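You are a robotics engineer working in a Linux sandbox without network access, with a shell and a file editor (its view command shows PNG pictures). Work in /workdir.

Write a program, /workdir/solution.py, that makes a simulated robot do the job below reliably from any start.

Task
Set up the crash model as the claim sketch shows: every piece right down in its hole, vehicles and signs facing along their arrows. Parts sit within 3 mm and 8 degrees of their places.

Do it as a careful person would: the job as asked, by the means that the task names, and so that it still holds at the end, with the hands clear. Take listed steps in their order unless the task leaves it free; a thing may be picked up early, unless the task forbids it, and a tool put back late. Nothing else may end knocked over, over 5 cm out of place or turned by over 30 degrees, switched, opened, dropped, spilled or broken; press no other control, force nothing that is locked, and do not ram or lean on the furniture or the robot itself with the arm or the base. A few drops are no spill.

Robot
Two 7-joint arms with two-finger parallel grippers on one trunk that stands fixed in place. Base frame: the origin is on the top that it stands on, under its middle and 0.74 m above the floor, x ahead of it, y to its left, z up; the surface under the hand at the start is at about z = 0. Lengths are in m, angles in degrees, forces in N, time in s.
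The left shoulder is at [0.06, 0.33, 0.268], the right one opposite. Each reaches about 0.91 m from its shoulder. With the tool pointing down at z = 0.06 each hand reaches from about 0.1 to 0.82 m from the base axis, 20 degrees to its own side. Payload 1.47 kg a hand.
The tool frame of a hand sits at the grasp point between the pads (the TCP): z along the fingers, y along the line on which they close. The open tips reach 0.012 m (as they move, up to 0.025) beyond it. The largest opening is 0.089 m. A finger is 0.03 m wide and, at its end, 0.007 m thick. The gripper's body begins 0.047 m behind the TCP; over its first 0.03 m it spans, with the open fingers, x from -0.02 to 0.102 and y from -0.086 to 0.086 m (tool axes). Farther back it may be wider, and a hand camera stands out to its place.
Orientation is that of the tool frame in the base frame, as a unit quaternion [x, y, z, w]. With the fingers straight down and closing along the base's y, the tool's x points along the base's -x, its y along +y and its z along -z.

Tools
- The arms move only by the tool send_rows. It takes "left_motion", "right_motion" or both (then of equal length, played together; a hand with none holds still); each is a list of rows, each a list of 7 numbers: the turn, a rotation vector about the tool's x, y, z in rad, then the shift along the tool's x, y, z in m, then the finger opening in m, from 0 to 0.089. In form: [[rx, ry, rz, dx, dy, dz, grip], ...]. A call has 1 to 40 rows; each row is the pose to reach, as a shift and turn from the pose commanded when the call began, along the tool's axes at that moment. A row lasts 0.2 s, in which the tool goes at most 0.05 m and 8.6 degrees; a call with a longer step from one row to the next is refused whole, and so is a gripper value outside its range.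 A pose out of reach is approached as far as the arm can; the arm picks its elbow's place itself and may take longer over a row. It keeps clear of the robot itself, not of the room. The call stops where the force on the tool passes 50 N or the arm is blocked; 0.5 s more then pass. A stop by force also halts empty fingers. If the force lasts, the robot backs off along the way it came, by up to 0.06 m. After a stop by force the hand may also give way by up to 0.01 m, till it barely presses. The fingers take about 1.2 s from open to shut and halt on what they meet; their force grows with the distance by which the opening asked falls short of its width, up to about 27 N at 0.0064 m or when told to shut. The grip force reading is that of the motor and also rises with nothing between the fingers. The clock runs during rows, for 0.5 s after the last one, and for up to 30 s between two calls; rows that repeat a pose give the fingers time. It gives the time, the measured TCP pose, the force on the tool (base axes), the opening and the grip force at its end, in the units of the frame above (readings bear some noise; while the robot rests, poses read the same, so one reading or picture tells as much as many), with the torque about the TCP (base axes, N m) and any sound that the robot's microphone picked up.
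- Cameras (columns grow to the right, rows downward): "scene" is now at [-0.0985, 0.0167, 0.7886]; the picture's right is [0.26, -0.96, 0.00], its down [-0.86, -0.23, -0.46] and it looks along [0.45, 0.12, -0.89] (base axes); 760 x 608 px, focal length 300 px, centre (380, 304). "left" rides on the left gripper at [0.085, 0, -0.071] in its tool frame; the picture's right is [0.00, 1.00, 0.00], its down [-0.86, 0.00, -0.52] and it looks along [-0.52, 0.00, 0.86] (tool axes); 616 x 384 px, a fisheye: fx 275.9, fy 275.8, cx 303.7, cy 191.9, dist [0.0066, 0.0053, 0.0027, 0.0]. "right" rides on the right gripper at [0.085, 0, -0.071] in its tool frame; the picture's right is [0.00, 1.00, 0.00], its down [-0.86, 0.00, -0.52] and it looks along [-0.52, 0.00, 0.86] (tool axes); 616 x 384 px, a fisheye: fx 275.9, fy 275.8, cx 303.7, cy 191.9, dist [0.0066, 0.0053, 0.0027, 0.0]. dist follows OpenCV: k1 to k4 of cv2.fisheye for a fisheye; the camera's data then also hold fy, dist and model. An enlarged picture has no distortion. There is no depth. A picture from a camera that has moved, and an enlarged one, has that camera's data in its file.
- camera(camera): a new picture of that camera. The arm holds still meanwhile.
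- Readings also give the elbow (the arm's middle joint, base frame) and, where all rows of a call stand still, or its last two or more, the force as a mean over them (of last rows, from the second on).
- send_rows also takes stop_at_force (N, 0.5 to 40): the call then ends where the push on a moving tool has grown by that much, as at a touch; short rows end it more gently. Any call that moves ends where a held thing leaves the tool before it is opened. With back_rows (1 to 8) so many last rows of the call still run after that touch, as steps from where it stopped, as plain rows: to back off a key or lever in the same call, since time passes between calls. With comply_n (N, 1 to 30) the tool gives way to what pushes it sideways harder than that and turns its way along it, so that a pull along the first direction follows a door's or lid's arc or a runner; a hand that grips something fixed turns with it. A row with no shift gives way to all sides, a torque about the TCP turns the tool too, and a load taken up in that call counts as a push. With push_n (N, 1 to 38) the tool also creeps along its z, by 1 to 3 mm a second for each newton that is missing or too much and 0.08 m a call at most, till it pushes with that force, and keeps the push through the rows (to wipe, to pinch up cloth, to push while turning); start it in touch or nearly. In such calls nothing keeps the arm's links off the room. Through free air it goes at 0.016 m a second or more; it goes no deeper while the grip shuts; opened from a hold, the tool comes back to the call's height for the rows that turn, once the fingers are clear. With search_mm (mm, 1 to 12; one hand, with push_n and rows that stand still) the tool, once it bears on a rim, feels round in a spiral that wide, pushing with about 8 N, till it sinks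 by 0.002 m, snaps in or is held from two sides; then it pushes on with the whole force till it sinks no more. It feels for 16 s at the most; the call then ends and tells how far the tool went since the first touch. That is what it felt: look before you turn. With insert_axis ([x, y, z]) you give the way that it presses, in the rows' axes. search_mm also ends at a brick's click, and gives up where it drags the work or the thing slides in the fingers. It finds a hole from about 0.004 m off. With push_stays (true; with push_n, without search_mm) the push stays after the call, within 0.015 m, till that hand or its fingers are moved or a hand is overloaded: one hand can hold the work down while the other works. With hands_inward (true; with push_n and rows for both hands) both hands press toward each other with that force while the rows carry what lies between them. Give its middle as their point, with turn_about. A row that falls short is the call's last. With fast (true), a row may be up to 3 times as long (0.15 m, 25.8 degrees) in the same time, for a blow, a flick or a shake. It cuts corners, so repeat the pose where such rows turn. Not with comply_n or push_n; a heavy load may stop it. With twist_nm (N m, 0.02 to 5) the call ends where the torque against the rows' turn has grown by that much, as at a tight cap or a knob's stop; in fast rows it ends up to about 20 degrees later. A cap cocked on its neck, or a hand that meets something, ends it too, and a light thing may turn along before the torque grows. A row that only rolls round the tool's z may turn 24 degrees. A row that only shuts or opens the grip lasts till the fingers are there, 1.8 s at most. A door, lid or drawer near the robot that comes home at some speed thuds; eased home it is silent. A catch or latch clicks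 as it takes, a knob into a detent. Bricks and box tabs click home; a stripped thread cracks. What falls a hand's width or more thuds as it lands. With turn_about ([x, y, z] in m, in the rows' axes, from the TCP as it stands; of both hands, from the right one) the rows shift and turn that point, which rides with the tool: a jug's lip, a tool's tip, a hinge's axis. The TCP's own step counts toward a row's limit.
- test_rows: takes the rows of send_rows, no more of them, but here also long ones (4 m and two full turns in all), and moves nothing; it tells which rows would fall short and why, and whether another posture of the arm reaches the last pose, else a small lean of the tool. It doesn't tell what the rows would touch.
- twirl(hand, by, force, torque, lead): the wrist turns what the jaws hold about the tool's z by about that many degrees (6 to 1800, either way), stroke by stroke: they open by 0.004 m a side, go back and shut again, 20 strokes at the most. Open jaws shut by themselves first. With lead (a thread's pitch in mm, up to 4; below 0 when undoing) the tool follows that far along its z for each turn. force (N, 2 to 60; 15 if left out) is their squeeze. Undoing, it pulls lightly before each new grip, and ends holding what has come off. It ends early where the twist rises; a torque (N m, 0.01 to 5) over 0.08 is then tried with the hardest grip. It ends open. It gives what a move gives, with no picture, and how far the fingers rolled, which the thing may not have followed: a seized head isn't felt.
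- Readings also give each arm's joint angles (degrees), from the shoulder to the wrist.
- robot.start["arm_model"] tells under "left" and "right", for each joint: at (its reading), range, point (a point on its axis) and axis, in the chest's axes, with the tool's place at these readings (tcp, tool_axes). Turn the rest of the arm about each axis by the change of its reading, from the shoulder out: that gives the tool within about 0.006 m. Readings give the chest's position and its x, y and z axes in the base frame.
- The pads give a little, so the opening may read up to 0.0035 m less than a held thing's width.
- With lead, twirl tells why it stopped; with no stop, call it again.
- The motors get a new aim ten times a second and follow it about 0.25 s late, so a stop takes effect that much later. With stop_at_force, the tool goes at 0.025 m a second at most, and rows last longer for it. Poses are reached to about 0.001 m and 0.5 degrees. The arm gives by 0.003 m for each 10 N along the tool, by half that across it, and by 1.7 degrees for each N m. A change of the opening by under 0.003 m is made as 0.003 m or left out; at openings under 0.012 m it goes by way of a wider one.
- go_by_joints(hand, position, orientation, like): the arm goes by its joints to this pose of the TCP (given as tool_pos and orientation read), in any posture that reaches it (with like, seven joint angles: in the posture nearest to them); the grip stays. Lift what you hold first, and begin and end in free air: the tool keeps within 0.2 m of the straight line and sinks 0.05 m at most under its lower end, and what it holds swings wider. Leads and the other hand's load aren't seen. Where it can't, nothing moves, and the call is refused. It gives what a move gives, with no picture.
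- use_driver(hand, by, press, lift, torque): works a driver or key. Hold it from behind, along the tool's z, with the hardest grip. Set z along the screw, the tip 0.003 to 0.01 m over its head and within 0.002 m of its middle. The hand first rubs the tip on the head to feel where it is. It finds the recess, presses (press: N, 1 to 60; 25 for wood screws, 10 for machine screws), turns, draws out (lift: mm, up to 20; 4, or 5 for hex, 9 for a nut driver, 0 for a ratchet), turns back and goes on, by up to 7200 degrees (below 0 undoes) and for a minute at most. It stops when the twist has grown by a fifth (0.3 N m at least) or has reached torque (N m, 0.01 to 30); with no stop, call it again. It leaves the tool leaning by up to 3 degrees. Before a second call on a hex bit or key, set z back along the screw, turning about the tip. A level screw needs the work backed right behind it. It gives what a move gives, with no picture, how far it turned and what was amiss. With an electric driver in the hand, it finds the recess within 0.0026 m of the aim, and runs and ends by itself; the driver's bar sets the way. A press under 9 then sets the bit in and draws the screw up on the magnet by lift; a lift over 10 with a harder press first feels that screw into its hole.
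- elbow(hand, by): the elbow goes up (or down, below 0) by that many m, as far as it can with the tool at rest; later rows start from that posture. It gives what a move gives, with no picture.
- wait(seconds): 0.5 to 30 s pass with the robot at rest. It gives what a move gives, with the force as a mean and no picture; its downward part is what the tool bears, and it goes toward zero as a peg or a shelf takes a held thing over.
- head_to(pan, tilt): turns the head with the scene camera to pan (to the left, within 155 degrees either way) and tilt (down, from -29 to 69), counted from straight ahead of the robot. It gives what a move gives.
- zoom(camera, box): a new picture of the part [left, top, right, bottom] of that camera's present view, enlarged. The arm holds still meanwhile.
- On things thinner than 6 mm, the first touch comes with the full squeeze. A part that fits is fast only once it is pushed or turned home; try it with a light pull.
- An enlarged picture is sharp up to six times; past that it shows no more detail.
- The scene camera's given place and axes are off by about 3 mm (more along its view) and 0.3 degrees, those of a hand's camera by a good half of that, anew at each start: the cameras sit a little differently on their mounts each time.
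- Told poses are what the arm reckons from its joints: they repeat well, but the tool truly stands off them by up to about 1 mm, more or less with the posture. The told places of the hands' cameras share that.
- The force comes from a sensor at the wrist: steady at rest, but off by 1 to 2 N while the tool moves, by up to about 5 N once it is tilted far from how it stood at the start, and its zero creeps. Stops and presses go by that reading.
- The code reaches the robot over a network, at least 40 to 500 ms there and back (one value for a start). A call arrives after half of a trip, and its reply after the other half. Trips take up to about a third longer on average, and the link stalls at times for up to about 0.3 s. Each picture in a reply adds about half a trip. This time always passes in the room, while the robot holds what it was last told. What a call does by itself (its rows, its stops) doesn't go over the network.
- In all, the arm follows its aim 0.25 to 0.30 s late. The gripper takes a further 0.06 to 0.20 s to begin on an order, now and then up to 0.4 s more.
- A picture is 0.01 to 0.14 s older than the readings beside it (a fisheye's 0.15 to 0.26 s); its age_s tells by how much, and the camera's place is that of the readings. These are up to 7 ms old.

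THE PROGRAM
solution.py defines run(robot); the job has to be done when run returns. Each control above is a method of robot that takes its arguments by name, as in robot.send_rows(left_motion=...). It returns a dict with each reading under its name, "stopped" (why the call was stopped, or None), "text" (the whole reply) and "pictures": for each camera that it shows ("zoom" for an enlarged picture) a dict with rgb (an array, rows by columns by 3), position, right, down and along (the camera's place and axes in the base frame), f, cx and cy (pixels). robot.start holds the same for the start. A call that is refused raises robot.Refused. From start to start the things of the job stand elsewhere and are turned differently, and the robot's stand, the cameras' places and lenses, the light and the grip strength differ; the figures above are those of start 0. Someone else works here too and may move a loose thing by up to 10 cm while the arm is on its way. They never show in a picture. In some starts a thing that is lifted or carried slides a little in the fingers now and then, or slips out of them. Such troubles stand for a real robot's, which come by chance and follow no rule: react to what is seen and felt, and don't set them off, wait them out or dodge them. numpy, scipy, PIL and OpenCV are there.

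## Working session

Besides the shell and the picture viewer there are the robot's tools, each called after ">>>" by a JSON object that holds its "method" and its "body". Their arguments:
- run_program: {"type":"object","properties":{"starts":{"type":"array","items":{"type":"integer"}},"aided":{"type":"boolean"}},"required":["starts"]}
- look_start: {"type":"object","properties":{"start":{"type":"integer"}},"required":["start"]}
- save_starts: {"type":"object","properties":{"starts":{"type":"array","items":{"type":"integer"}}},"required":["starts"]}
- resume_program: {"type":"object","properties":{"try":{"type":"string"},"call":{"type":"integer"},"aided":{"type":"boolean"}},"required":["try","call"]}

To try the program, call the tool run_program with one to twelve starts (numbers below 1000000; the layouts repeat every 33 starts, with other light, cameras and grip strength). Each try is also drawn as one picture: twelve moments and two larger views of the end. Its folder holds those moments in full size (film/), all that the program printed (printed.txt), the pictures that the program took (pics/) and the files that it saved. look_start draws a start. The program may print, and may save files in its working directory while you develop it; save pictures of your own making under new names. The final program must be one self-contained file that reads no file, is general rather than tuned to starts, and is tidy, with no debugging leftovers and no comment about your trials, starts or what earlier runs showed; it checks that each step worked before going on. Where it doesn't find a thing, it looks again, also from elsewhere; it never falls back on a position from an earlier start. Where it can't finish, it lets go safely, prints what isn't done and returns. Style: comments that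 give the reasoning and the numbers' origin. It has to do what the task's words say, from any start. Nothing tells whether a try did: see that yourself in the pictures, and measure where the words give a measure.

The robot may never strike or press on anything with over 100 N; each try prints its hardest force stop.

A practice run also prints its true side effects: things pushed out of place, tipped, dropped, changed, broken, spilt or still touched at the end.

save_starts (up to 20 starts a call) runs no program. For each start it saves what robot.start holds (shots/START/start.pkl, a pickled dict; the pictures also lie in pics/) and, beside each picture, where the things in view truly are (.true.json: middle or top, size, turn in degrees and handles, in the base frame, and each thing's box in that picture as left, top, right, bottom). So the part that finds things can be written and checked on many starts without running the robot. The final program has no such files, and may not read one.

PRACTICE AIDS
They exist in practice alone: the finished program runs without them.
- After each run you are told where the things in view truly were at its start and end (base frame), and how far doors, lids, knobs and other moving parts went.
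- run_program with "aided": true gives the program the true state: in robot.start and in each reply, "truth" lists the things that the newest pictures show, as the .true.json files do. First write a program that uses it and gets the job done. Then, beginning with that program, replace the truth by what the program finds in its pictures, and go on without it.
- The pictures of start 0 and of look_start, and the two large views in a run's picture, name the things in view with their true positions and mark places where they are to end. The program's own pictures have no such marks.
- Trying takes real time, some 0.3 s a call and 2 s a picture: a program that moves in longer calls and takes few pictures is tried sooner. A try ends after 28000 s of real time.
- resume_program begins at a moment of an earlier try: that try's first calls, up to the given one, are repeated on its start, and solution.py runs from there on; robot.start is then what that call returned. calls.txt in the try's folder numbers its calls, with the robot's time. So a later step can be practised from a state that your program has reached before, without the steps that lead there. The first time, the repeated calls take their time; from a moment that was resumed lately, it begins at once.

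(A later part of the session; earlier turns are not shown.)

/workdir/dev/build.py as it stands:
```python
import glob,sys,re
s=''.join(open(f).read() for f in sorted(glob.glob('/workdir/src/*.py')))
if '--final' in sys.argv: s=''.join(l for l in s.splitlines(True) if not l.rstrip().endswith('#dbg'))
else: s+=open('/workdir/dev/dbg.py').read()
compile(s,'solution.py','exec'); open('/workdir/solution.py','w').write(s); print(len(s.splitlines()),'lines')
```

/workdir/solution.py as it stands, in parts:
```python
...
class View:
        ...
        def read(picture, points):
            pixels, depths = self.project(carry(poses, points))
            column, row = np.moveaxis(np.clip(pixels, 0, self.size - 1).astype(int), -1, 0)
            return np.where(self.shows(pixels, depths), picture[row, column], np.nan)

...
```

```bash
cd /workdir && cp solution.py dev/solution_026.py && cat dev/sum.sh && bash dev/sum.sh 026_start29 026_start14 026_start15 026_start16 026_start17 026_start21 026_start31 2>&1 | cut -c1-200 | head -120
```

```text
#!/bin/bash
# sum.sh run... : one line per move
for r in "$@"; do echo "== $r"; grep -h "MOVE\|in hand\|sits?\|pushed\|SETBACK\|no way\|no plan\|REVIEW\|END\|unwound\|stopped\|FAULT\|searched" /workdir/runs/$r/log.txt | sed 's/^\[[0-9]*\] *//' | awk '/^MOVE/{s=$0; sub(/tip \[[^]]*\] /,"",s); sub(/^MOVE /,"",s); printf "\n%s:",s; next} /in hand/{printf " %s",$4; next} /pushed/{printf " L%s",$3; next} /sits/{ if ($0 !~ /scene/) {for(i=1;i<=NF;i++) if($i=="share") printf " C%s",$(i+1)}; next} /^no plan/{if ($0!=last) printf " [%s]",$0; last=$0; next} {printf " [%s]",substr($0,1,70)}'; echo; done
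== 026_start29

car up 1.00 right w24 lean -20/-20 cost 4.3 -> OWN t=189: 0.80 0.89 0.83 L-0.4 C0.76
pickup up 1.00 right w26 lean -0/0 cost 2.8 -> OWN t=246: [SETBACK Setback("the pickup didn't come between the pads") ]
pickup up 1.00 right w26 lean 0/0 cost 1.3 -> OWN t=267: [SETBACK Setback('the pickup is not where it was') ]
pickup up -0.11 right w36 lean 6/-7 cost 6.0 -> flat [ 0.  -1.  -0.1] t=293: 0.85 0.86 [stopped: send_rows stopped in row 6 (right hand): the force on the too]
pickup up -0.11 right w74 lean -36/60 cost 12.1 -> OWN t=327: 0.83 0.84 0.85 L0.3 C0.84
van up 0.94 left w24 lean -20/-40 cost 4.9 -> OWN t=363: 0.91 0.87 0.89 L0.1 C0.91
bus up 0.96 left w24 lean -16/0 cost 2.3 -> OWN t=412: 0.91 0.85 0.90 L0.6 C0.90
marker up 1.00 left w14 lean -20/-20 cost 3.1 -> OWN t=453: 0.95 0.85 0.85 L-0.9 C0.96
hydrant up 1.00 left w15 lean -35/-35 cost 5.2 -> OWN t=489: 0.94 0.90 0.94 L-0.1 C0.99
barrel up -0.09 left w18 lean -35/-35 cost 7.1 -> flat [-1.  -0.2 -0.1] t=529: 0.86 0.84 [stopped: send_rows stopped in row 6 (left hand): the force on the tool]
barrel up -0.08 left w15 lean 60/-35 cost 10.9 -> OWN t=593: 0.71 0.90 0.82 L2.0 C0.92
barrel up 1.00 right w15 lean -25/-25 cost 4.5 -> OWN t=634: 0.94 0.93 0.91 L-0.3 C0.91
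stop sign up 1.00 right w5 lean -10/-10 cost 2.3 -> OWN t=680: 0.89 0.89 0.84 L-0.0 C0.90
stop sign up 1.00 right w5 lean -0/-0 cost 2.5 -> OWN t=728: 0.81 0.83 0.81 L0.4 C0.89
speed sign up 1.00 left w5 lean -10/-10 cost 3.2 -> OWN t=765: 0.84 0.83 0.86 L-0.6 C0.83
school sign up 1.00 right w5 lean 0/0 cost 3.1 -> OWN t=810: 0.87 [searched 30: 0.66 -> 0.55] 0.66 0.72 L0.3 C0.84
tree up 1.00 right w32 lean -10/-10 cost 3.5 -> OWN t=856: 0.72 0.90 0.87 L0.8 C0.87
tree up 0.29 left w32 lean 45/-30 cost 6.4 -> OWN t=893: 0.78 0.94 0.86 L0.1 C0.94
lamp up 1.00 left w13 lean -20/-20 cost 3.5 -> OWN t=940: 0.91 0.77 0.91 L-0.3 C0.93 [REVIEW t=982] C0.95 C0.84 [END [] 1018.0]
== 026_start14

car up 1.00 left w26 lean 0/-0 cost 3.3 -> OWN t=196: 0.87 [searched 30: 0.53 -> 0.86] 0.86 0.88 0.76 L-0.6 C0.71
pickup up 1.00 right w24 lean 10/10 cost 5.4 -> OWN t=252: 0.90 0.90 0.93 L-0.3 C0.84
van up 0.94 left w24 lean 0/20 cost 3.3 -> OWN t=307: 0.88 0.85 0.91 L1.0 C0.84
bus up 0.96 right w24 lean -14/-30 cost 4.2 -> OWN t=360: 0.82 0.77 0.87 L0.3 C0.88
marker up 1.00 right w14 lean -20/-20 cost 3.1 -> OWN t=422: 0.95 0.84 0.88 L0.2 C0.94
hydrant up 1.00 left w15 lean -15/-15 cost 4.6 -> OWN t=464: 0.91 0.95 0.96 L0.4 C0.83
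barrel up 1.00 left w15 lean -15/-15 cost 3.1 -> OWN t=510: 0.83 [stopped: send_rows stopped in row 8 (left hand): the held thing left t] [SETBACK Setback('the barrel slipped out') ]
barrel up -0.06 left w15 lean 64/-30 cost 9.3 -> OWN t=558: 0.89 0.95 0.92 L1.8 C0.93
barrel up 1.00 right w15 lean -15/-15 cost 3.9 -> OWN t=601: 0.82 0.92 0.90 L-0.3 C0.93
stop sign up 1.00 right w5 lean -10/-10 cost 2.4 -> OWN t=650: 0.81 0.80 0.81 L0.1 C0.91
stop sign up 1.00 right w5 lean -10/-10 cost 2.3 -> OWN t=700: 0.89 0.77 0.85 L0.3 C0.89
speed sign up 1.00 left w5 lean -10/-10 cost 3.2 -> OWN t=738: 0.96 0.91 0.94 L-0.2 C0.90
school sign up 1.00 right w5 lean -10/-10 cost 2.9 -> OWN t=791: 0.92 0.73 0.79 L0.1 C0.83
tree up 1.00 right w32 lean -20/-20 cost 4.0 -> OWN t=840: [SETBACK Setback('the tree is not where it was') ]
tree up 0.22 left w68 lean -13/-13 cost 7.5 -> flat [-1.  -0.   0.2] t=876: 0.89 [stopped: send_rows stopped in row 13 (left hand): the held thing left ] [SETBACK Setback('the tree slipped out') ] [no
tree up 1.00 right w32 lean -10/-10 cost 3.6 -> OWN t=929: 0.77 0.90 0.87 L0.8 C0.92
lamp up 1.00 right w13 lean -20/-20 cost 3.3 -> OWN t=972: 0.95 0.97 0.96 L-0.2 C0.94
tree up -0.02 right w39 lean -40/-40 cost 11.4 -> ROUGH t=1014: [SETBACK Setback("the tree didn't come between the pads") ]
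tree up -0.00 right w39 lean -40/-40 cost 10.8 -> ROUGH t=1045: [stopped: send_rows stopped in row 1 (right hand): the held thing left ] [SETBACK Setback('the tree slipped out') ]
tree up 0.02 left w69 lean -40/-40 cost 13.5 -> ROUGH t=1094: [stopped: send_rows stopped in row 2 (left hand): the held thing left t] [SETBACK Setback('the tree slipped out') ] [unwound [ 84.   7.  -
tree up 0.04 right w68 lean 60/60 cost 17.4 -> flat [-1.  0.  0.] t=1190: 0.78 0.93 [stopped: send_rows stopped in row 5 (right hand): the force on the too]
tree up 0.00 right w32 lean 51/-40 cost 8.3 -> OWN t=1237: 0.79 0.85 0.88 L0.5 C0.94 [REVIEW t=1290] C0.94 C0.82 [END [] 1334.9]
== 026_start15

car up 1.00 right w24 lean -30/-29 cost 4.2 -> OWN t=170: 0.93 0.92 0.76 L-0.6 C0.83
pickup up -0.11 right w24 lean -6/-7 cost 5.4 -> flat [ 0.  -1.  -0.1] t=215: 0.83 0.91 [stopped: send_rows stopped in row 6 (right hand): the force on the too]
pickup up -0.11 right w74 lean -36/60 cost 11.3 -> OWN t=269: 0.83 0.86 0.83 L0.0 C0.86
van up 0.94 left w24 lean 40/20 cost 5.2 -> OWN t=305: 0.87 0.82 0.85 L0.5 C0.87
bus up 0.95 left w24 lean -28/-10 cost 2.7 -> OWN t=363: 0.82 0.83 0.86 L-0.3 C0.89
marker up 1.00 left w14 lean -20/-20 cost 3.2 -> OWN t=409: 0.95 0.95 0.90 L-0.7 C0.92
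hydrant up 1.00 left w15 lean -15/-15 cost 3.6 -> OWN t=451: 0.93 0.92 0.92 L-0.0 C0.88
barrel up 1.00 right w15 lean -15/-15 cost 3.8 -> OWN t=491: 0.94 0.92 0.92 L-0.3 C0.92
barrel up 1.00 right w15 lean -35/-35 cost 4.5 -> OWN t=537: 0.87 0.92 0.92 L-0.2 C0.90
stop sign up 1.00 right w5 lean -10/-10 cost 2.3 -> OWN t=575: 0.92 0.76 0.88 L0.0 C0.93
stop sign up 1.00 right w5 lean -10/-10 cost 2.5 -> OWN t=619: 0.87 0.90 0.89 L0.2 C0.94
speed sign up 1.00 right w5 lean -20/-20 cost 2.7 -> OWN t=656: 0.80 0.77 0.85 L-0.3 C0.93
school sign up 1.00 right w5 lean -10/-10 cost 2.6 -> OWN t=705: 0.83 0.88 0.87 L0.4 C0.84
tree up 1.00 left w32 lean -20/-20 cost 4.3 -> OWN t=754: 0.86 0.90 0.91 L0.8 C0.84
tree up 1.00 right w32 lean -19/-20 cost 4.3 -> OWN t=796: 0.86 0.93 0.90 L1.0 C0.91
lamp up 1.00 right w13 lean -20/-20 cost 3.3 -> OWN t=834: 0.97 0.89 0.90 L-0.4 C0.92 [REVIEW t=869] C0.94 C0.82 [END [] 905.3]
== 026_start16

car up 1.00 left w24 lean -40/-40 cost 7.9 -> OWN t=150: 0.92 0.87 0.87 L-0.2 C0.87
pickup up 1.00 right w26 lean 0/0 cost 3.1 -> OWN t=194: [SETBACK Setback("the pickup didn't come between the pads") ]
pickup up 1.00 right w26 lean 0/0 cost 1.0 -> OWN t=217: [SETBACK Setback('the pickup is not where it was') ]
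pickup up -1.00 right w74 lean 50/-40 cost 9.2 -> flat [ 0. -1.  0.] t=237: 0.84 0.86 [stopped: send_rows stopped in row 6 (right hand): the force on the too]
pickup up -0.11 left w74 lean 56/-40 cost 14.9 -> OWN t=274: 0.88 0.84 0.84 L-0.1 C0.88
van up 0.94 right w24 lean -20/-40 cost 4.3 -> OWN t=317: 0.93 0.87 0.93 L-0.1 C0.91
bus up 0.95 left w24 lean -27/-10 cost 3.4 -> OWN t=359: 0.76 0.83 0.82 L0.3 C0.84
marker up 1.00 left w14 lean -10/-10 cost 3.0 -> OWN t=406: 0.87 0.91 0.82 L1.2 C0.94
hydrant up 1.00 left w15 lean -15/-15 cost 4.0 -> OWN t=449: 0.89 0.94 0.96 L0.8 C0.84
barrel up 1.00 left w15 lean -15/-15 cost 3.6 -> OWN t=489: 0.83 0.92 0.84 L-0.1 C0.91
barrel up 1.00 left w15 lean -40/-40 cost 6.7 -> OWN t=529: 0.83 0.87 0.90 L-0.0 C0.90
stop sign up 1.00 left w5 lean -10/-10 cost 2.3 -> OWN t=570: 0.83 0.80 0.80 L0.7 C0.87
stop sign up 1.00 left w5 lean -0/-0 cost 2.3 -> OWN t=613: 0.87 0.75 0.88 L1.4 C0.95
speed sign up 1.00 left w5 lean -20/-20 cost 2.8 -> OWN t=644: 0.91 0.82 0.86 L0.2 C0.86
school sign up 1.00 left w5 lean 0/0 cost 2.3 -> OWN t=686: 0.84 0.70 0.70 L-0.6 C0.85
tree up 1.00 left w32 lean -10/-10 cost 3.5 -> OWN t=724: 0.82 0.92 0.88 L0.7 C0.88
tree up 1.00 left w32 lean -20/-20 cost 3.7 -> OWN t=759: 0.82 0.84 0.91 L0.8 C0.94
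lamp up 1.00 left w13 lean -10/-10 cost 3.3 -> OWN t=797: 0.97 0.74 0.92 L0.2 C0.93 [REVIEW t=832] C0.79 [END [] 849.8]
== 026_start17

car up 1.00 left w24 lean -0/-0 cost 3.2 -> OWN t=186: 0.87 0.84 0.81 L-0.2 C0.75
pickup up 1.00 right w24 lean -30/-30 cost 4.8 -> OWN t=234: 0.85 0.81 0.82 L-0.2 C0.82
van up 0.94 right w24 lean -10/10 cost 2.7 -> OWN t=282: 0.84 0.81 0.88 L0.6 C0.85
bus up 0.96 right w24 lean -14/-30 cost 3.6 -> OWN t=327: 0.83 0.76 0.81 L-0.1 C0.84
marker up 1.00 right w14 lean -10/-10 cost 3.2 -> OWN t=376: 0.97 0.80 0.86 L-0.2 C0.96
hydrant up 1.00 left w15 lean -20/-20 cost 4.6 -> OWN t=420: 0.95 0.97 0.96 L0.5 C0.99
barrel up 1.00 left w15 lean -25/-25 cost 4.8 -> OWN t=466: 0.91 0.94 0.93 L-0.7 C0.90
barrel up 1.00 left w15 lean -15/-15 cost 3.2 -> OWN t=515: 0.84 0.94 0.92 L-0.1 C0.91
stop sign up 1.00 right w5 lean -10/-10 cost 3.1 -> OWN t=556: 0.88 0.79 0.83 L0.7 C0.90
stop sign up 1.00 left w5 lean -0/-0 cost 3.1 -> OWN t=611: 0.88 0.74 0.84 L-0.2 C0.94
speed sign up 1.00 left w5 lean -0/0 cost 2.4 -> OWN t=656: 0.95 0.90 0.90 L-0.6 C0.91
school sign up 1.00 right w5 lean 0/0 cost 3.4 -> OWN t=705: 0.86 [searched 30: 0.65 -> 0.60] 0.65 0.71 L0.1 C0.77
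tree up 1.00 right w32 lean -10/-10 cost 3.5 -> OWN t=754: 0.72 0.85 0.78 L0.8 C0.93
tree up 1.00 right w32 lean -30/-30 cost 4.4 -> OWN t=792: 0.93 0.96 0.94 L1.1 C0.94
lamp up 1.00 right w13 lean -10/-10 cost 3.4 -> OWN t=832: 0.94 0.91 0.97 L-0.1 C0.96 [REVIEW t=874] C0.95 [END [] 899.1]
== 026_start21

car up 1.00 left w24 lean -20/-20 cost 4.2 -> OWN t=212: 0.86 0.87 0.82 L0.2 C0.71
pickup up -0.11 left w74 lean -3/-3 cost 6.0 -> flat [ 0.  -1.  -0.1] t=266: 0.81 0.84 [stopped: send_rows stopped in row 6 (left hand): the force on the tool]
pickup up -0.12 left w74 lean -37/60 cost 11.5 -> OWN t=312: 0.81 0.85 0.84 L0.6 C0.86
van up 0.94 right w24 lean -10/-30 cost 3.6 -> OWN t=363: 0.93 0.91 0.91 L0.0 C0.92
bus up 0.96 left w24 lean 43/60 cost 9.2 -> OWN t=416: 0.91 0.85 0.84 L1.3 C0.90
marker up 1.00 left w14 lean -10/-10 cost 3.0 -> OWN t=491: 0.96 0.86 0.89 L-0.6 C0.97
hydrant up 1.00 left w15 lean -20/-20 cost 4.3 -> OWN t=541: 0.93 0.95 0.98 L1.6 C0.80
barrel up 1.00 right w15 lean -30/-30 cost 5.0 -> OWN t=585: 0.90 0.91 0.91 L-0.3 C0.87
barrel up 1.00 right w15 lean -15/-15 cost 3.1 -> OWN t=640: 0.85 0.91 0.91 L-0.1 C0.94
stop sign up 1.00 right w5 lean -10/-10 cost 2.3 -> OWN t=684: 0.89 0.81 0.83 L0.3 C0.91
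stop sign up 1.00 right w5 lean -10/-10 cost 2.7 -> OWN t=742: 0.91 [searched 30: 0.62 -> 0.61] 0.62 0.87 L0.1 C0.78
speed sign up 1.00 left w5 lean -20/-20 cost 3.4 -> OWN t=782: 0.88 0.89 0.86 L-0.1 C0.87
school sign up 1.00 right w5 lean -10/-10 cost 2.9 -> OWN t=836: 0.87 0.74 0.72 L0.0 C0.84
tree up 1.00 right w32 lean -28/-30 cost 4.4 -> OWN t=889: 0.83 0.93 0.93 L10.0 0.93 L0.9 C0.92
tree up 1.00 left w32 lean -10/-10 cost 4.3 -> OWN t=946: 0.85 0.91 0.88 L0.9 C0.90
lamp up 1.00 left w13 lean -20/-20 cost 3.4 -> OWN t=992: 0.97 0.76 0.93 L-0.9 C0.95 [REVIEW t=1036] C0.94 C0.87 [END [] 1076.3]
== 026_start31
```

```bash
cd /workdir && grep -h -c MOVE runs/026_*/log.txt; grep -E "SETBACK|END|STUCK|no plan|no way|REVIEW|unwound" runs/026_*/log.txt | cut -c1-200
```

```text
22
16
18
15
16
19
20
runs/026_start14/log.txt:[144] SETBACK Setback('the barrel slipped out') 
runs/026_start14/log.txt:[186] SETBACK Setback('the tree is not where it was') 
runs/026_start14/log.txt:[192] SETBACK Setback('the tree slipped out') 
runs/026_start14/log.txt:[196] no plan for tree
runs/026_start14/log.txt:[200] no plan for tree
runs/026_start14/log.txt:[204] no plan for tree
runs/026_start14/log.txt:[218] SETBACK Setback("the tree didn't come between the pads") 
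runs/026_start14/log.txt:[219] no plan for tree
runs/026_start14/log.txt:[232] SETBACK Setback('the tree slipped out') 
runs/026_start14/log.txt:[236] no plan for tree
runs/026_start14/log.txt:[257] SETBACK Setback('the tree slipped out') 
runs/026_start14/log.txt:[257]   unwound [ 84.   7.  -8. 123.  57.  27. 100.] [ 89.   7. -14. 123.  57.  28.  99.]
runs/026_start14/log.txt:[269] REVIEW t=1290
runs/026_start14/log.txt:[282] END [] 1334.9
runs/026_start15/log.txt:[201] REVIEW t=869
runs/026_start15/log.txt:[213] END [] 905.3
runs/026_start16/log.txt:[114] SETBACK Setback("the pickup didn't come between the pads") 
runs/026_start16/log.txt:[114] SETBACK Setback('the pickup is not where it was') 
runs/026_start16/log.txt:[207] REVIEW t=832
runs/026_start16/log.txt:[212] END [] 849.8
runs/026_start17/log.txt:[197] REVIEW t=874
runs/026_start17/log.txt:[203] END [] 899.1
runs/026_start21/log.txt:[208] REVIEW t=1036
runs/026_start21/log.txt:[219] END [] 1076.3
runs/026_start29/log.txt:[117] SETBACK Setback("the pickup didn't come between the pads") 
runs/026_start29/log.txt:[117] SETBACK Setback('the pickup is not where it was') 
runs/026_start29/log.txt:[238] REVIEW t=982
runs/026_start29/log.txt:[249] END [] 1018.0
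runs/026_start31/log.txt:[116]   no way
runs/026_start31/log.txt:[118] SETBACK Setback("the car didn't come between the pads") 
runs/026_start31/log.txt:[120] SETBACK Setback('the car is not where it was') 
runs/026_start31/log.txt:[125]   unwound [ 72. -45.   1. 153.  10.  81.  41.] [ 75. -45.  -1. 153.   9.  81.  42.]
runs/026_start31/log.txt:[125]   no way
runs/026_start31/log.txt:[126]   no way
runs/026_start31/log.txt:[225] REVIEW t=1031
runs/026_start31/log.txt:[238] END [] 1068.5
```

```bash
cd /workdir && for r in 29 16; do echo == $r; grep -n -B16 -A28 "didn't come between" runs/026_start$r/log.txt | cut -c1-190; done; echo == 31;  grep -n -B12 -A16 "didn't come between" runs/026_start31/log.txt | cut -c1-190
```

```text
== 29
187-[109]   bearings right [-0.63 -1.66 -1.35] 0.4 deg
188-[110]   picture 39 right t=246
189-[110]     refit board share 0.98 [ 0.4  -0.01  0.08] [ 0.03 -0.03  0.01]
190-[110]   sits? car right share 0.76 [-0.04  0.11 -0.03] [ 0.04  0.48 -0.41]
191-[110]       truth: err [ 0.1  0.3 -0.1] yaw 0 tilt 0/0 z 0.027
192-[116] MOVE pickup up 1.00 right w26 tip [0. 0. 8.] lean -0/0 cost 2.8 -> OWN t=246
193-[116]   posture off [ 20.  -2. -22.  -0. -12.   1.   9.] links 79 mm
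194-[116]   bearings right [-0.62  0.19  1.15] 0.1 deg
195-[116]   picture 40 right t=258
196-[116]     refit holder share 0.69 [ 2.43 -0.13 -0.1 ] [-0.03 -0.08 -1.01]
197-[116]   examined pickup as pickup 0.87 [ 340.3 -455.3   17.9] moved 0.3 up 1.00 gap -0.0 plain
198-[116]     rival 0.21
199-[116]     trued 0.87 -> 0.88 [-0.05  0.04 -0.13]
200-[117]       truth: err [ 0.3 -1.3 -0.2] yaw -0 tilt 0/0 z 0.018
201-[117]   replan pickup up 1.00 right w26 tip [0. 0. 8.] lean 0/0 cost 1.3 -> OWN
202-[117]   gripped True gap 0.0 of 26.0 off [-0.02 -0.31 -0.07]
203:[117] SETBACK Setback("the pickup didn't come between the pads") 
204-[117] MOVE pickup up 1.00 right w26 tip [0. 0. 8.] lean 0/0 cost 1.3 -> OWN t=267
205-[117]   posture off [ 19.  -1. -20.  -0. -12.   1.   9.] links 79 mm
206-[117]   picture 41 right t=270
207-[117]     refit holder share 0.85 [-0.75 -0.22  0.09] [ 0.   -0.13  0.72]
208-[117]   examined pickup as pickup 0.00 [ 340.3 -455.3   17.9] moved 0.1 up 1.00 gap -0.0 plain
209-[117] SETBACK Setback('the pickup is not where it was') 
210-[117]   posture off [ 21.  -1. -18.   0.  -3.   0.   3.] links 100 mm
211-[117]   picture 42 scene t=274
212-[117]   still there? board 0.88 [ 0.   -1.64  0.01]
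213-[117]   still there? holder 0.76 [-0.2  -0.56  0.09]
214-[117]   still there? holder 0.78 [-1.29  0.2   0.23]
215-[117]   still there? sketch 0.75 [ 2.21 -0.74  0.32]
216-[118]   still there? leaflet 0.62 [3.09 1.32 0.14]
217-[118]   picture 43 scene t=274
218-[118]   picture 44 scene t=274
219-[118]   picture 45 scene t=274
220-[118]   picture 46 scene t=274
221-[118]   picture 47 scene t=274
222-[118]   picture 48 scene t=274
223-[118]   picture 49 scene t=274
224-[118]   picture 50 scene t=274
225-[118]   picture 51 scene t=274
226-[119]   picture 52 scene t=274
227-[119]   picture 53 scene t=274
228-[119]   picture 54 scene t=274
229-[120]   posture off [ 60. -10. -37.  -1. -36.   6.  41.] links 100 mm
230-[120]   picture 55 left t=283
231-[120]   posture off [ 18.  -1. -15.   0.  -3.   0.   2.] links 100 mm
== 16
189-[108]     refit holder share 0.85 [-0.8   0.78  0.54] [0.32 0.17 0.02]
190-[108]   sits? car left share 0.87 [-0.02 -0.13  0.15] [ 0.44  0.01 -0.15]
191-[108]       truth: err [-0.1  0.9  0.3] yaw 0 tilt 0/0 z 0.027
192-[113] MOVE pickup up 1.00 right w26 tip [0. 0. 8.] lean 0/0 cost 3.1 -> OWN t=194
193-[113]   posture off [ 12.  -0. -10.  -0.  -2.   0.   2.] links 100 mm
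194-[113]   posture off [ 31.  -0. -31.   0.  -4.  -0.   3.] links 100 mm
195-[113]   bearings left [ 0.5 -2.   1.6] 0.4 deg
196-[113]   bearings right [-1.25  0.51 -0.32] 0.5 deg
197-[113]   picture 39 right t=208
198-[114]     refit holder share 0.78 [-1.12 -0.24  0.16] [-0.49  0.28  0.13]
199-[114]   examined pickup as pickup 0.90 [ 448.  -339.3   17.8] moved 0.6 up 1.00 gap -0.2 plain
200-[114]     rival 0.15
201-[114]     trued 0.90 -> 0.90 [-0.14  0.   -0.22]
202-[114]       truth: err [ 0.9  0.8 -0.4] yaw 1 tilt 0/0 z 0.018
203-[114]   replan pickup up 1.00 right w26 tip [0. 0. 8.] lean 0/0 cost 0.9 -> OWN
204-[114]   gripped True gap 0.0 of 26.0 off [ 0.29 -0.76 -0.04]
205:[114] SETBACK Setback("the pickup didn't come between the pads") 
206-[114] MOVE pickup up 1.00 right w26 tip [0. 0. 8.] lean 0/0 cost 1.0 -> OWN t=217
207-[114]   posture off [ 29.  -0. -29.  -0.  -4.  -0.   3.] links 100 mm
208-[114]   picture 40 right t=219
209-[114]     refit holder share 0.80 [ 0.17  0.23 -0.03] [ 0.08  0.01 -0.08]
210-[114]   examined pickup as pickup 0.00 [ 448.  -339.3   17.9] moved 0.4 up 1.00 gap -0.0 plain
211-[114] SETBACK Setback('the pickup is not where it was') 
212-[114]   posture off [ 34.  -2. -28.   0.  -5.   0.   5.] links 100 mm
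213-[115]   picture 41 scene t=224
214-[115]   still there? board 0.89 [ 1.04 -0.74 -0.17]
215-[115]   still there? holder 0.77 [-0.55  0.69 -0.02]
216-[115]   still there? holder 0.72 [ 2.9  -0.56 -0.53]
217-[115]   still there? sketch 0.82 [ 1.75 -0.36  0.28]
218-[115]   still there? leaflet 0.69 [3.4  1.64 0.17]
219-[115]   picture 42 scene t=224
220-[115]   picture 43 scene t=224
221-[115]   picture 44 scene t=224
222-[115]   picture 45 scene t=224
223-[115]   picture 46 scene t=224
224-[115]   picture 47 scene t=224
225-[115]   picture 48 scene t=224
226-[116]   picture 49 scene t=224
227-[116]   picture 50 scene t=224
228-[116]   picture 51 scene t=224
229-[116]   picture 52 scene t=224
230-[116]   picture 53 scene t=224
231-[118]   found pickup scene 0.91 [ 429. -411.   18.] up -1.00
232-[118]   posture off [ 27.  -1. -26.  -0.  -5.   0.   4.] links 100 mm
233-[118]   picture 54 right t=233
== 31
182-[116]   test of 37 + 0 right hand would fall short: row ..37 (row 36: the arm would meet the other arm; short by 0.041 m and 4.0 degrees; no clear posture reaches the last pose from here
183-[116]   no way
184-[117]   replan car up 1.00 right w24 tip [-10.   0.  24.] lean -40/-40 cost 7.3 -> OWN
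185-[117]   posture off [-36.  11.  43.   2. -27.  -9.  18.] links 100 mm
186-[117]   bearings right [ 1.62 -0.24  0.46] 0.2 deg
187-[117]   picture 38 right t=214
188-[118]   examined car as car 0.88 [ 77.5 193.   15.5] moved 2.7 up 1.00 gap -0.5 plain
189-[118]     rival 0.70
190-[118]     trued 0.88 -> 0.86 [-0.29 -0.11 -0.12]
191-[118]       truth: err [ 1.2 -0.1 -0.6] yaw -0 tilt 0/0 z 0.016
192-[118]   replan car up 1.00 right w24 tip [-10.   0.  24.] lean -40/-40 cost 5.6 -> OWN
193-[118]   gripped True gap 0.0 of 24.0 off [ 0.11 -0.06 -0.02]
194:[118] SETBACK Setback("the car didn't come between the pads") 
195-[118] MOVE car up 1.00 right w24 tip [-10.   0.  24.] lean -40/-40 cost 5.9 -> OWN t=223
196-[119]   posture off [-36.  11.  42.   2. -26.  -9.  18.] links 100 mm
197-[119]   picture 39 right t=226
198-[120]   examined car as car 0.00 [ 81.2 192.   16.1] moved 4.2 up 1.00 gap -0.1 plain
199-[120] SETBACK Setback('the car is not where it was') 
200-[120]   posture off [-15.  -0.  13.   0.   2.  -0.  -2.] links 100 mm
201-[120]   bearings right [0.1 1.1 0.7] 0.2 deg
202-[120]   picture 40 scene t=238
203-[120]   still there? board 0.89 [ 1.31 -2.17 -0.04]
204-[120]   still there? holder 0.93 [ 0.68 -2.69  0.  ]
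205-[120]   still there? holder 0.83 [ 1.03 -0.57  0.12]
206-[120]   still there? sketch 0.82 [ 2.11 -0.94  0.21]
207-[120]   still there? leaflet 0.85 [2.38 0.82 0.43]
208-[120]   picture 41 scene t=238
209-[120]   picture 42 scene t=238
210-[120]   picture 43 scene t=238
```

```bash
cd /workdir && awk '/MOVE tree/{f=1} f' runs/026_start14/log.txt | grep -v "still there\|picture .* scene\|bearings\|refit\|posture off" | cut -c1-200 | awk '/REVIEW/{exit} {print}' | head -150
```

```text
[186] MOVE tree up 1.00 right w32 tip [ 0.  0. 24.] lean -20/-20 cost 4.0 -> OWN t=840
[186]   picture 112 right t=852
[186]   examined tree as tree 0.00 [496.3 304.6  34.3] moved 3.8 up 1.00 gap 0.0 plain
[186] SETBACK Setback('the tree is not where it was') 
[188]   found tree scene 0.86 [506. 173.  14.] up 0.20
[188]   picture 126 left t=876
[189]   examined tree as tree 0.89 [507.7 175.   13.6] moved 2.2 up 0.22 gap 0.2 plain
[189]     rival 0.27
[190] MOVE tree up 0.22 left w68 tip [ 2. 10. 25.] lean -13/-13 cost 7.5 -> flat [-1.  -0.   0.2] t=876
[190]   picture 127 left t=889
[190]   examined tree as tree 0.87 [507.1 173.5  14.2] moved 1.7 up 0.27 gap 0.4 plain
[190]     rival 0.00
[190]       truth: err [-0.9  0.5  0.2] yaw 42 tilt 74/76 z 0.014
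[191]   replan tree up 0.27 left w68 tip [-4.  9. 25.] lean -16/-16 cost 6.9 -> flat [-0.9 -0.4  0.3]
[191]   gripped True gap 68.8 of 68.0 off [ 0.55 -0.05  0.9 ]
[191]   picture 128 left t=900
[191]   in hand: share 0.89 moved [-0.3   0.69 -0.01] [ -0.42 -11.16   0.25]
[191]       truth: err [-0.8 -0.2  1.2] yaw 31 tilt 75/76 z 0.058
[191]   put tree up 0.26 left w69 tip [-6.  7. 24.] lean -15/-15 cost 1.4 -> flat [-0.8 -0.6  0.3]
[192]   stopped: send_rows stopped in row 13 (left hand): the held thing left the tool; the commanded pose is now the measured one
[192]   missed by 5.9 mm 0.7 deg [ 57.  20.  17. 111.   7.  60. -40.]
[192] SETBACK Setback('the tree slipped out') 
[194]   found tree scene 0.93 [ 107. -259.   17.] up -0.06
[194]   picture 142 right t=929
[195]   examined tree as tree 0.89 [ 107.7 -256.9   16.6] moved 2.3 up -0.02 gap 0.3 plain
[195]     rival 0.29
[196] no plan for tree
[197] MOVE tree up 1.00 right w32 tip [ 4. -3. 24.] lean -10/-10 cost 3.6 -> OWN t=929
[197]   picture 143 right t=938
[197]   examined tree as tree 0.77 [ 486.8 -299.5   34.5] moved 1.4 up 1.00 gap 0.3 plain
[197]     rival 0.00
[197]     trued 0.77 -> 0.76 [-0.04  0.07 -0.08]
[197]       truth: err [ 0.9 -0.7 -0.6] yaw -3 tilt 0/0 z 0.035
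[198]   replan tree up 1.00 right w32 tip [ 2. -1. 24.] lean -10/-10 cost 2.1 -> OWN
[198]   gripped True gap 31.6 of 32.0 off [-0.22 -0.18  0.38]
[198]   picture 144 right t=949
[198]   in hand: share 0.77 moved [-0.04 -0.05  0.09] [0.02 0.58 1.03]
[198]       truth: err [ 0.8 -0.5 -0. ] yaw -2 tilt 1/0 z 0.079
[198]   put tree up 1.00 right w32 tip [ 2. -2. 25.] lean -10/-11 cost 0.2 -> OWN
[198]   picture 145 right t=956
[198]   in hand: share 0.90 moved [-0.44 -0.03  0.7 ] [-0.23  0.54  0.01]
[198]       truth: err [0.9 0.8 0.2] yaw 2 tilt 0/1 z 0.131
[198]   picture 146 right t=961
[198]   in hand: share 0.87 moved [-0.14  0.23 -0.19] [ 0.04 -0.13 -0.01]
[198]       truth: err [0.9 1.4 0.3] yaw 2 tilt 0/1 z 0.066
[198]   pushed: left 0.8 drift [  0.61   0.77 -10.66] [-0.52 -0.28 -0.21] force [-0.1, 0.4, 8.0]
[198]     eased [-0.4 -0.3  0.1] [2.8, 2.8, -1.7]
[198]   picture 147 right t=972
[199]   sits? tree right share 0.92 [ 0.47 -0.29  1.1 ] [-0.61 -0.94 -0.06]
[199]       truth: err [ 0.7  1.1 -0.8] yaw 2 tilt 0/0 z 0.046
[200] no plan for tree
[202] MOVE lamp up 1.00 right w13 tip [  3. -10.  50.] lean -20/-20 cost 3.3 -> OWN t=972
[202]   picture 148 right t=980
[202]   examined lamp as lamp 0.97 [ 436.3 -297.4   49.2] moved 1.1 up 1.00 gap 0.2 plain
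[202]     rival 0.00
[202]     trued 0.97 -> 0.97 [0.1  0.03 0.23]
[202]       truth: err [ 1.5  0.7 -0.5] yaw 0 tilt 0/0 z 0.05
[203]   replan lamp up 1.00 right w13 tip [ -0. -12.  50.] lean -20/-20 cost 1.8 -> OWN
[203]   gripped True gap 13.3 of 13.0 off [-0.27 -0.34  0.17]
[203]   picture 149 right t=992
[203]   in hand: share 0.95 moved [-0.15  0.16  0.04] [0.1  0.46 0.18]
[203]       truth: err [ 0.8  0.3 -0.1] yaw 0 tilt 0/0 z 0.094
[203]   put lamp up 1.00 right w13 tip [ -0. -12.  51.] lean -20/-20 cost 0.2 -> OWN
[203]   picture 150 right t=997
[203]   in hand: share 0.97 moved [ 0.16 -0.01  0.08] [-0.15 -0.11 -0.02]
[203]       truth: err [0.4 0.9 0.2] yaw -0 tilt 0/0 z 0.136
[203]   picture 151 right t=1003
[203]   in hand: share 0.96 moved [-0.17 -0.   -0.24] [ 0.03  0.11 -0.04]
[203]       truth: err [ 0.1  1.5 -0.3] yaw 0 tilt 0/0 z 0.073
[203]   pushed: left -0.2 drift [  0.87   1.72 -11.89] [ 0.09 -0.12 -0.22] force [0.7, 0.4, 9.2]
[203]     eased [-0.1 -0.5  0. ] [2.2, 1.6, 2.6]
[203]   picture 152 right t=1014
[204]   sits? lamp right share 0.94 [ 0.04 -0.06  0.14] [-0.04  0.01  0.02]
[204]       truth: err [ 0.3  1.2 -0.5] yaw 1 tilt 0/0 z 0.052
[204] no plan for tree
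[212] MOVE tree up -0.02 right w39 tip [-2. -0. 40.] lean -40/-40 cost 11.4 -> ROUGH t=1014
[212]   picture 153 right t=1028
[212]   examined tree as tree 0.88 [ 107.4 -255.4   16.2] moved 1.6 up -0.00 gap 0.1 plain
[212]     rival 0.00
[212]       truth: err [0.4 2.6 0.2] yaw 0 tilt 90/90 z 0.016
[218]   replan tree up -0.00 right w39 tip [-2. -4. 41.] lean -40/-40 cost 9.6 -> ROUGH
[218]   gripped True gap 0.0 of 39.0 off [2.37 2.99 1.36]
[218] SETBACK Setback("the tree didn't come between the pads") 
[219] no plan for tree
[226] MOVE tree up -0.00 right w39 tip [-1. -0. 40.] lean -40/-40 cost 10.8 -> ROUGH t=1045
[226]   picture 154 right t=1056
[226]   examined tree as tree 0.85 [ 108.8 -260.    13.7] moved 5.4 up 0.25 gap 0.1 plain
[226]     rival 0.00
[226]       truth: err [0.8 4.  0.7] yaw 16 tilt 76/75 z 0.013
[232]   replan tree up 0.25 right w39 tip [ 4. -4. 41.] lean -40/-40 cost 12.0 -> ROUGH
[232]   gripped True gap 36.0 of 39.0 off [-0.06 -0.02 -0.08]
[232]   stopped: send_rows stopped in row 1 (right hand): the held thing left the tool; the commanded pose is now the measured one
[232]   missed by 0.5 mm 0.3 deg [ 30. -18.  50. 167.  10.  66. -14.]
[232] SETBACK Setback('the tree slipped out') 
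[234]   found tree scene 0.92 [ 109. -260.   17.] up -0.06
[235]   picture 168 right t=1094
[235]   examined tree as tree 0.92 [ 109.7 -257.8   16.2] moved 2.3 up 0.02 gap 0.4 plain
[235]     rival 0.28
[236] no plan for tree
[248] MOVE tree up 0.02 left w69 tip [ 2.  2. 26.] lean -40/-40 cost 13.5 -> ROUGH t=1094
[248]   picture 169 left t=1127
[248]   examined tree as tree 0.89 [ 110.  -257.6   16.5] moved 0.4 up 0.01 gap 0.5 plain
[248]     rival 0.00
[248]       truth: err [1.  1.4 0.5] yaw 2 tilt 90/90 z 0.016
[257]   replan tree up 0.01 left w69 tip [ 2.  2. 26.] lean -40/-40 cost 11.0 -> ROUGH
[257]   gripped True gap 66.0 of 69.0 off [-0.23  0.    0.24]
[257]   stopped: send_rows stopped in row 2 (left hand): the held thing left the tool; the commanded pose is now the measured one
[257]   missed by 5.0 mm 0.9 deg [  20.   49.   55.  121.  -87.    6. -150.]
[257] SETBACK Setback('the tree slipped out') 
[257]   test of 40 + 0 left hand would fall short: row ..3 (row 1: the arm would meet the other arm; short by 0.005 m and 0.0 degrees; another posture of the arm reaches the last pose)
[257]   test of 40 + 0 left hand would fall short: row ..3 (row 1: the arm would meet the other arm; short by 0.011 m and 0.0 degrees; another posture of the arm reaches the last pose)
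[257]   test of 40 + 0 left hand would fall short: row ..4 (row 1: the arm would meet the other arm; short by 0.01 m and 0.0 degrees; another posture of the arm reaches the last pose)
[257]   test of 4 + 0 left hand would fall short: row ..4 (row 2: the arm would meet the other arm; short by 0.006 m and 0.0 degrees; no clear posture reaches the last pose from here; it does with the
[257]   test of 4 + 0 left hand would fall short: row ..4 (row 1: the arm would meet the robot's body; short by 0.02 m and 0.0 degrees; no clear posture reaches the last pose from here)
[257]   test of 4 + 0 left hand would fall short: row ..4 (row 1: the arm would meet the robot's body; short by 0.018 m and 0.0 degrees; another posture of the arm reaches the last pose)
[257]   test of 4 + 0 left hand would fall short: row ..4 (row 1: the arm would meet the robot's body; short by 0.02 m and 0.0 degrees; no clear posture reaches the last pose from here)
[257]   rise [0.7  0.06 0.71]
[257]   rise [0. 0. 1.]
[257]   unwound [ 84.   7.  -8. 123.  57.  27. 100.] [ 89.   7. -14. 123.  57.  28.  99.]
[260]   found tree scene 0.90 [ 120. -247.   17.] up -0.08
[260]   picture 183 right t=1190
[260]   examined tree as tree 0.83 [ 119.8 -245.6   15.7] moved 2.1 up 0.04 gap 0.2 plain
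[260]     rival 0.32
[264] MOVE tree up 0.04 right w68 tip [-4.  3. 25.] lean 60/60 cost 17.4 -> flat [-1.  0.  0.] t=1190
[264]   picture 184 right t=1207
[264]   examined tree as tree 0.87 [ 118.7 -245.7   16.2] moved 1.2 up 0.02 gap 0.5 plain
[264]     rival 0.00
[264]       truth: err [-0.3  0.3  0.2] yaw -5 tilt 89/90 z 0.016
[266]   replan tree up 0.02 right w68 tip [-2.  2. 25.] lean 60/60 cost 14.7 -> flat [-1.   0.3  0. ]
[266]   gripped True gap 69.1 of 68.0 off [ 0.3  -0.58 -0.33]
[266]   picture 185 right t=1220
[266]   in hand: share 0.78 moved [ 0.4  -0.12  0.26] [-0.25 -1.65  0.06]
[266]       truth: err [-0.5  1.4  0.5] yaw -5 tilt 89/90 z 0.061
[267]   put tree up 0.02 right w69 tip [ 0.  3. 25.] lean 60/60 cost 4.9 -> flat [-0.7  0.7  0. ]
[267]   picture 186 right t=1225
[267]   in hand: share 0.93 moved [-0.26  0.11  0.89] [ 0.14 -0.1   0.05]
[267]       truth: err [1.5 0.5 1. ] yaw -1 tilt 89/90 z 0.118
[267]   stopped: send_rows stopped in row 5 (right hand): the force on the tool changed by as much as was asked; the commanded pose now lies on the row's line, as far along as the tool got
[267]   missed by 4.9 mm 0.2 deg [ -41.   46.   54.  122.  -20.   93. -152.]
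[267]   picture 187 right t=1237
[267]   examined tree as tree 0.92 [ 280.9 -264.5   34.5] moved 1.0 up 0.00 gap 0.6 plain
[267]     rival 0.00
[267]       truth: err [0.9 0.5 0.5] yaw -0 tilt 90/90 z 0.034
[267] MOVE tree up 0.00 right w32 tip [-4.  2. 26.] lean 51/-40 cost 8.3 -> OWN t=1237
[267]   picture 188 right t=1252
[268]   examined tree as tree 0.93 [ 280.3 -264.    34.3] moved 0.8 up -0.02 gap 0.2 plain
[268]     rival 0.00
[268]       truth: err [0.3 1.  0.3] yaw 2 tilt 91/90 z 0.034
[268]   replan tree up -0.02 right w32 tip [-4.  2. 26.] lean 53/-40 cost 7.4 -> OWN
[268]   gripped True gap 31.6 of 32.0 off [-0.01 -0.03  0.11]
```

```bash
cd /workdir && cp -r src src_bak8 && python dev/build.py --final && cp solution.py /tmp/final.py && python dev/build.py && cd /tmp && (python -m pyflakes final.py 2>&1 | head; python -m pycodestyle --version 2>&1 | head -1); awk '{ if (length($0)>124) print FILENAME":"FNR": "length($0) }' final.py | wc -l; awk '{print length($0)}' final.py | sort -n | tail -20 | tr '\n' ' '; echo; cat > /tmp/lint.py <<'E'
import ast,re,sys,collections
s=open('/tmp/final.py').read(); t=ast.parse(s)
names=collections.Counter(re.findall(r'[A-Za-z_]\w*',re.sub(r'#.*','',s)))
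for n in ast.walk(t):
    if isinstance(n,(ast.FunctionDef,ast.ClassDef)) and names[n.name]<2 and not n.name.startswith('__'): print('unused def',n.name)
    if isinstance(n,ast.FunctionDef):
        st={x.id for x in ast.walk(n) if isinstance(x,ast.Name) and isinstance(x.ctx,ast.Store)}|{a.arg for a in n.args.args}|{x.name for x in ast.walk(n) if isinstance(x,ast.ExceptHandler) and x.name}
        ld={x.id for x in ast.walk(n) if isinstance(x,ast.Name) and isinstance(x.ctx,ast.Load)}
        for v in st-ld-{'_','self'}: print('unused var',n.name,v)
    if isinstance(n,(ast.Import,ast.ImportFrom)):
        for a in n.names:
            if names[a.asname or a.name]<2: print('unused import',a.name)
for n in t.body:
    if isinstance(n,ast.Assign):
        for x in ast.walk(n):
            if isinstance(x,ast.Name) and isinstance(x.ctx,ast.Store) and names[x.id]<2: print('unused const',x.id)
st={x.attr for x in ast.walk(t) if isinstance(x,ast.Attribute) and isinstance(x.ctx,ast.Store)}
ld={x.attr for x in ast.walk(t) if isinstance(x,ast.Attribute) and isinstance(x.ctx,ast.Load)}
print('attrs never read',st-ld)
import builtins
alldef={x.id for x in ast.walk(t) if isinstance(x,ast.Name) and isinstance(x.ctx,ast.Store)}|{n.name for n in ast.walk(t) if isinstance(n,(ast.FunctionDef,ast.ClassDef,ast.ExceptHandler))}|{a.arg for a in ast.walk(t) if isinstance(a,ast.arg)}|{a.asname or a.name for n in ast.walk(t) if isinstance(n,(ast.Import,ast.ImportFrom)) for a in n.names}|set(dir(builtins))
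print('undefined',{x.id for x in ast.walk(t) if isinstance(x,ast.Name)}-alldef)
for n in ast.walk(t):
    if isinstance(n,ast.FunctionDef) and n.end_lineno-n.lineno>32: print('long',n.name,n.end_lineno-n.lineno)
E
python /tmp/lint.py; grep -n -i -E "trial|start[^s\.]|earlier|tried|practice|debug|print\(" final.py | cut -c1-170
```

```text
2643 lines
2713 lines
python3.13: No module named pyflakes
python3.13: No module named pycodestyle
23
125 126 126 126 126 126 127 127 127 127 127 127 128 128 128 129 130 131 135 136 
unused def run
unused var check_furnishings T
unused var move_next setback
attrs never read {'behind'}
undefined set()
long read_sketch 33
long pinches 37
184:            start = np.column_stack([low[:2] + spread * (high - low)[:2], np.full(len(k), high[2] + MM)]) @ frame.T
185:            t, which = self.cast(start, -DIRECTIONS[index])
189:            self.aspects[index] = start[hits] - t[hits, None] * DIRECTIONS[index], self.colours[which[hits]], area
801:# Links and joint ranges of the arms, as robot.start["arm_model"] tells them.
1159:    Each symbol is tried on each hole in each heading. Its merit is by how much it matches the
1302:        self.robot, self.world, self.state = robot, world, dict(robot.start)
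1305:        self.lenses, self.scene_error = dict(robot.start["pictures"]), np.zeros(3)
1905:            # What has failed is not tried again in just the same way.
2082:        pads, share = max((fit_edges(fingers, start, view, prior, (12, 8, 4, 3), arm.tool) for start in starts), key=lambda fit: fit[1])
2368:TRIALS = np.array([(0, 0), (2, 0), (-2, 0), (4, 0), (-4, 0), (0, 2), (0, -2)]) * MM
2589:        for trial, (along, across) in enumerate(TRIALS):
2596:            if not self.survey.refit(place.slab, view, 3 * MM) and trial > 2:        # from so low, glare may hide its print
2600:            left = self.push(arm, place, PUSH, rock=trial > 0 and is_round(piece.kind))
2609:            if trial == 0:        # a peg that lands late is nearer to the camera than it seemed, so it fell short
2638:        print("Stopped:", setback)
2643:    print("Not in place: " + ", ".join(undone) if undone else "The model is set up.")
```

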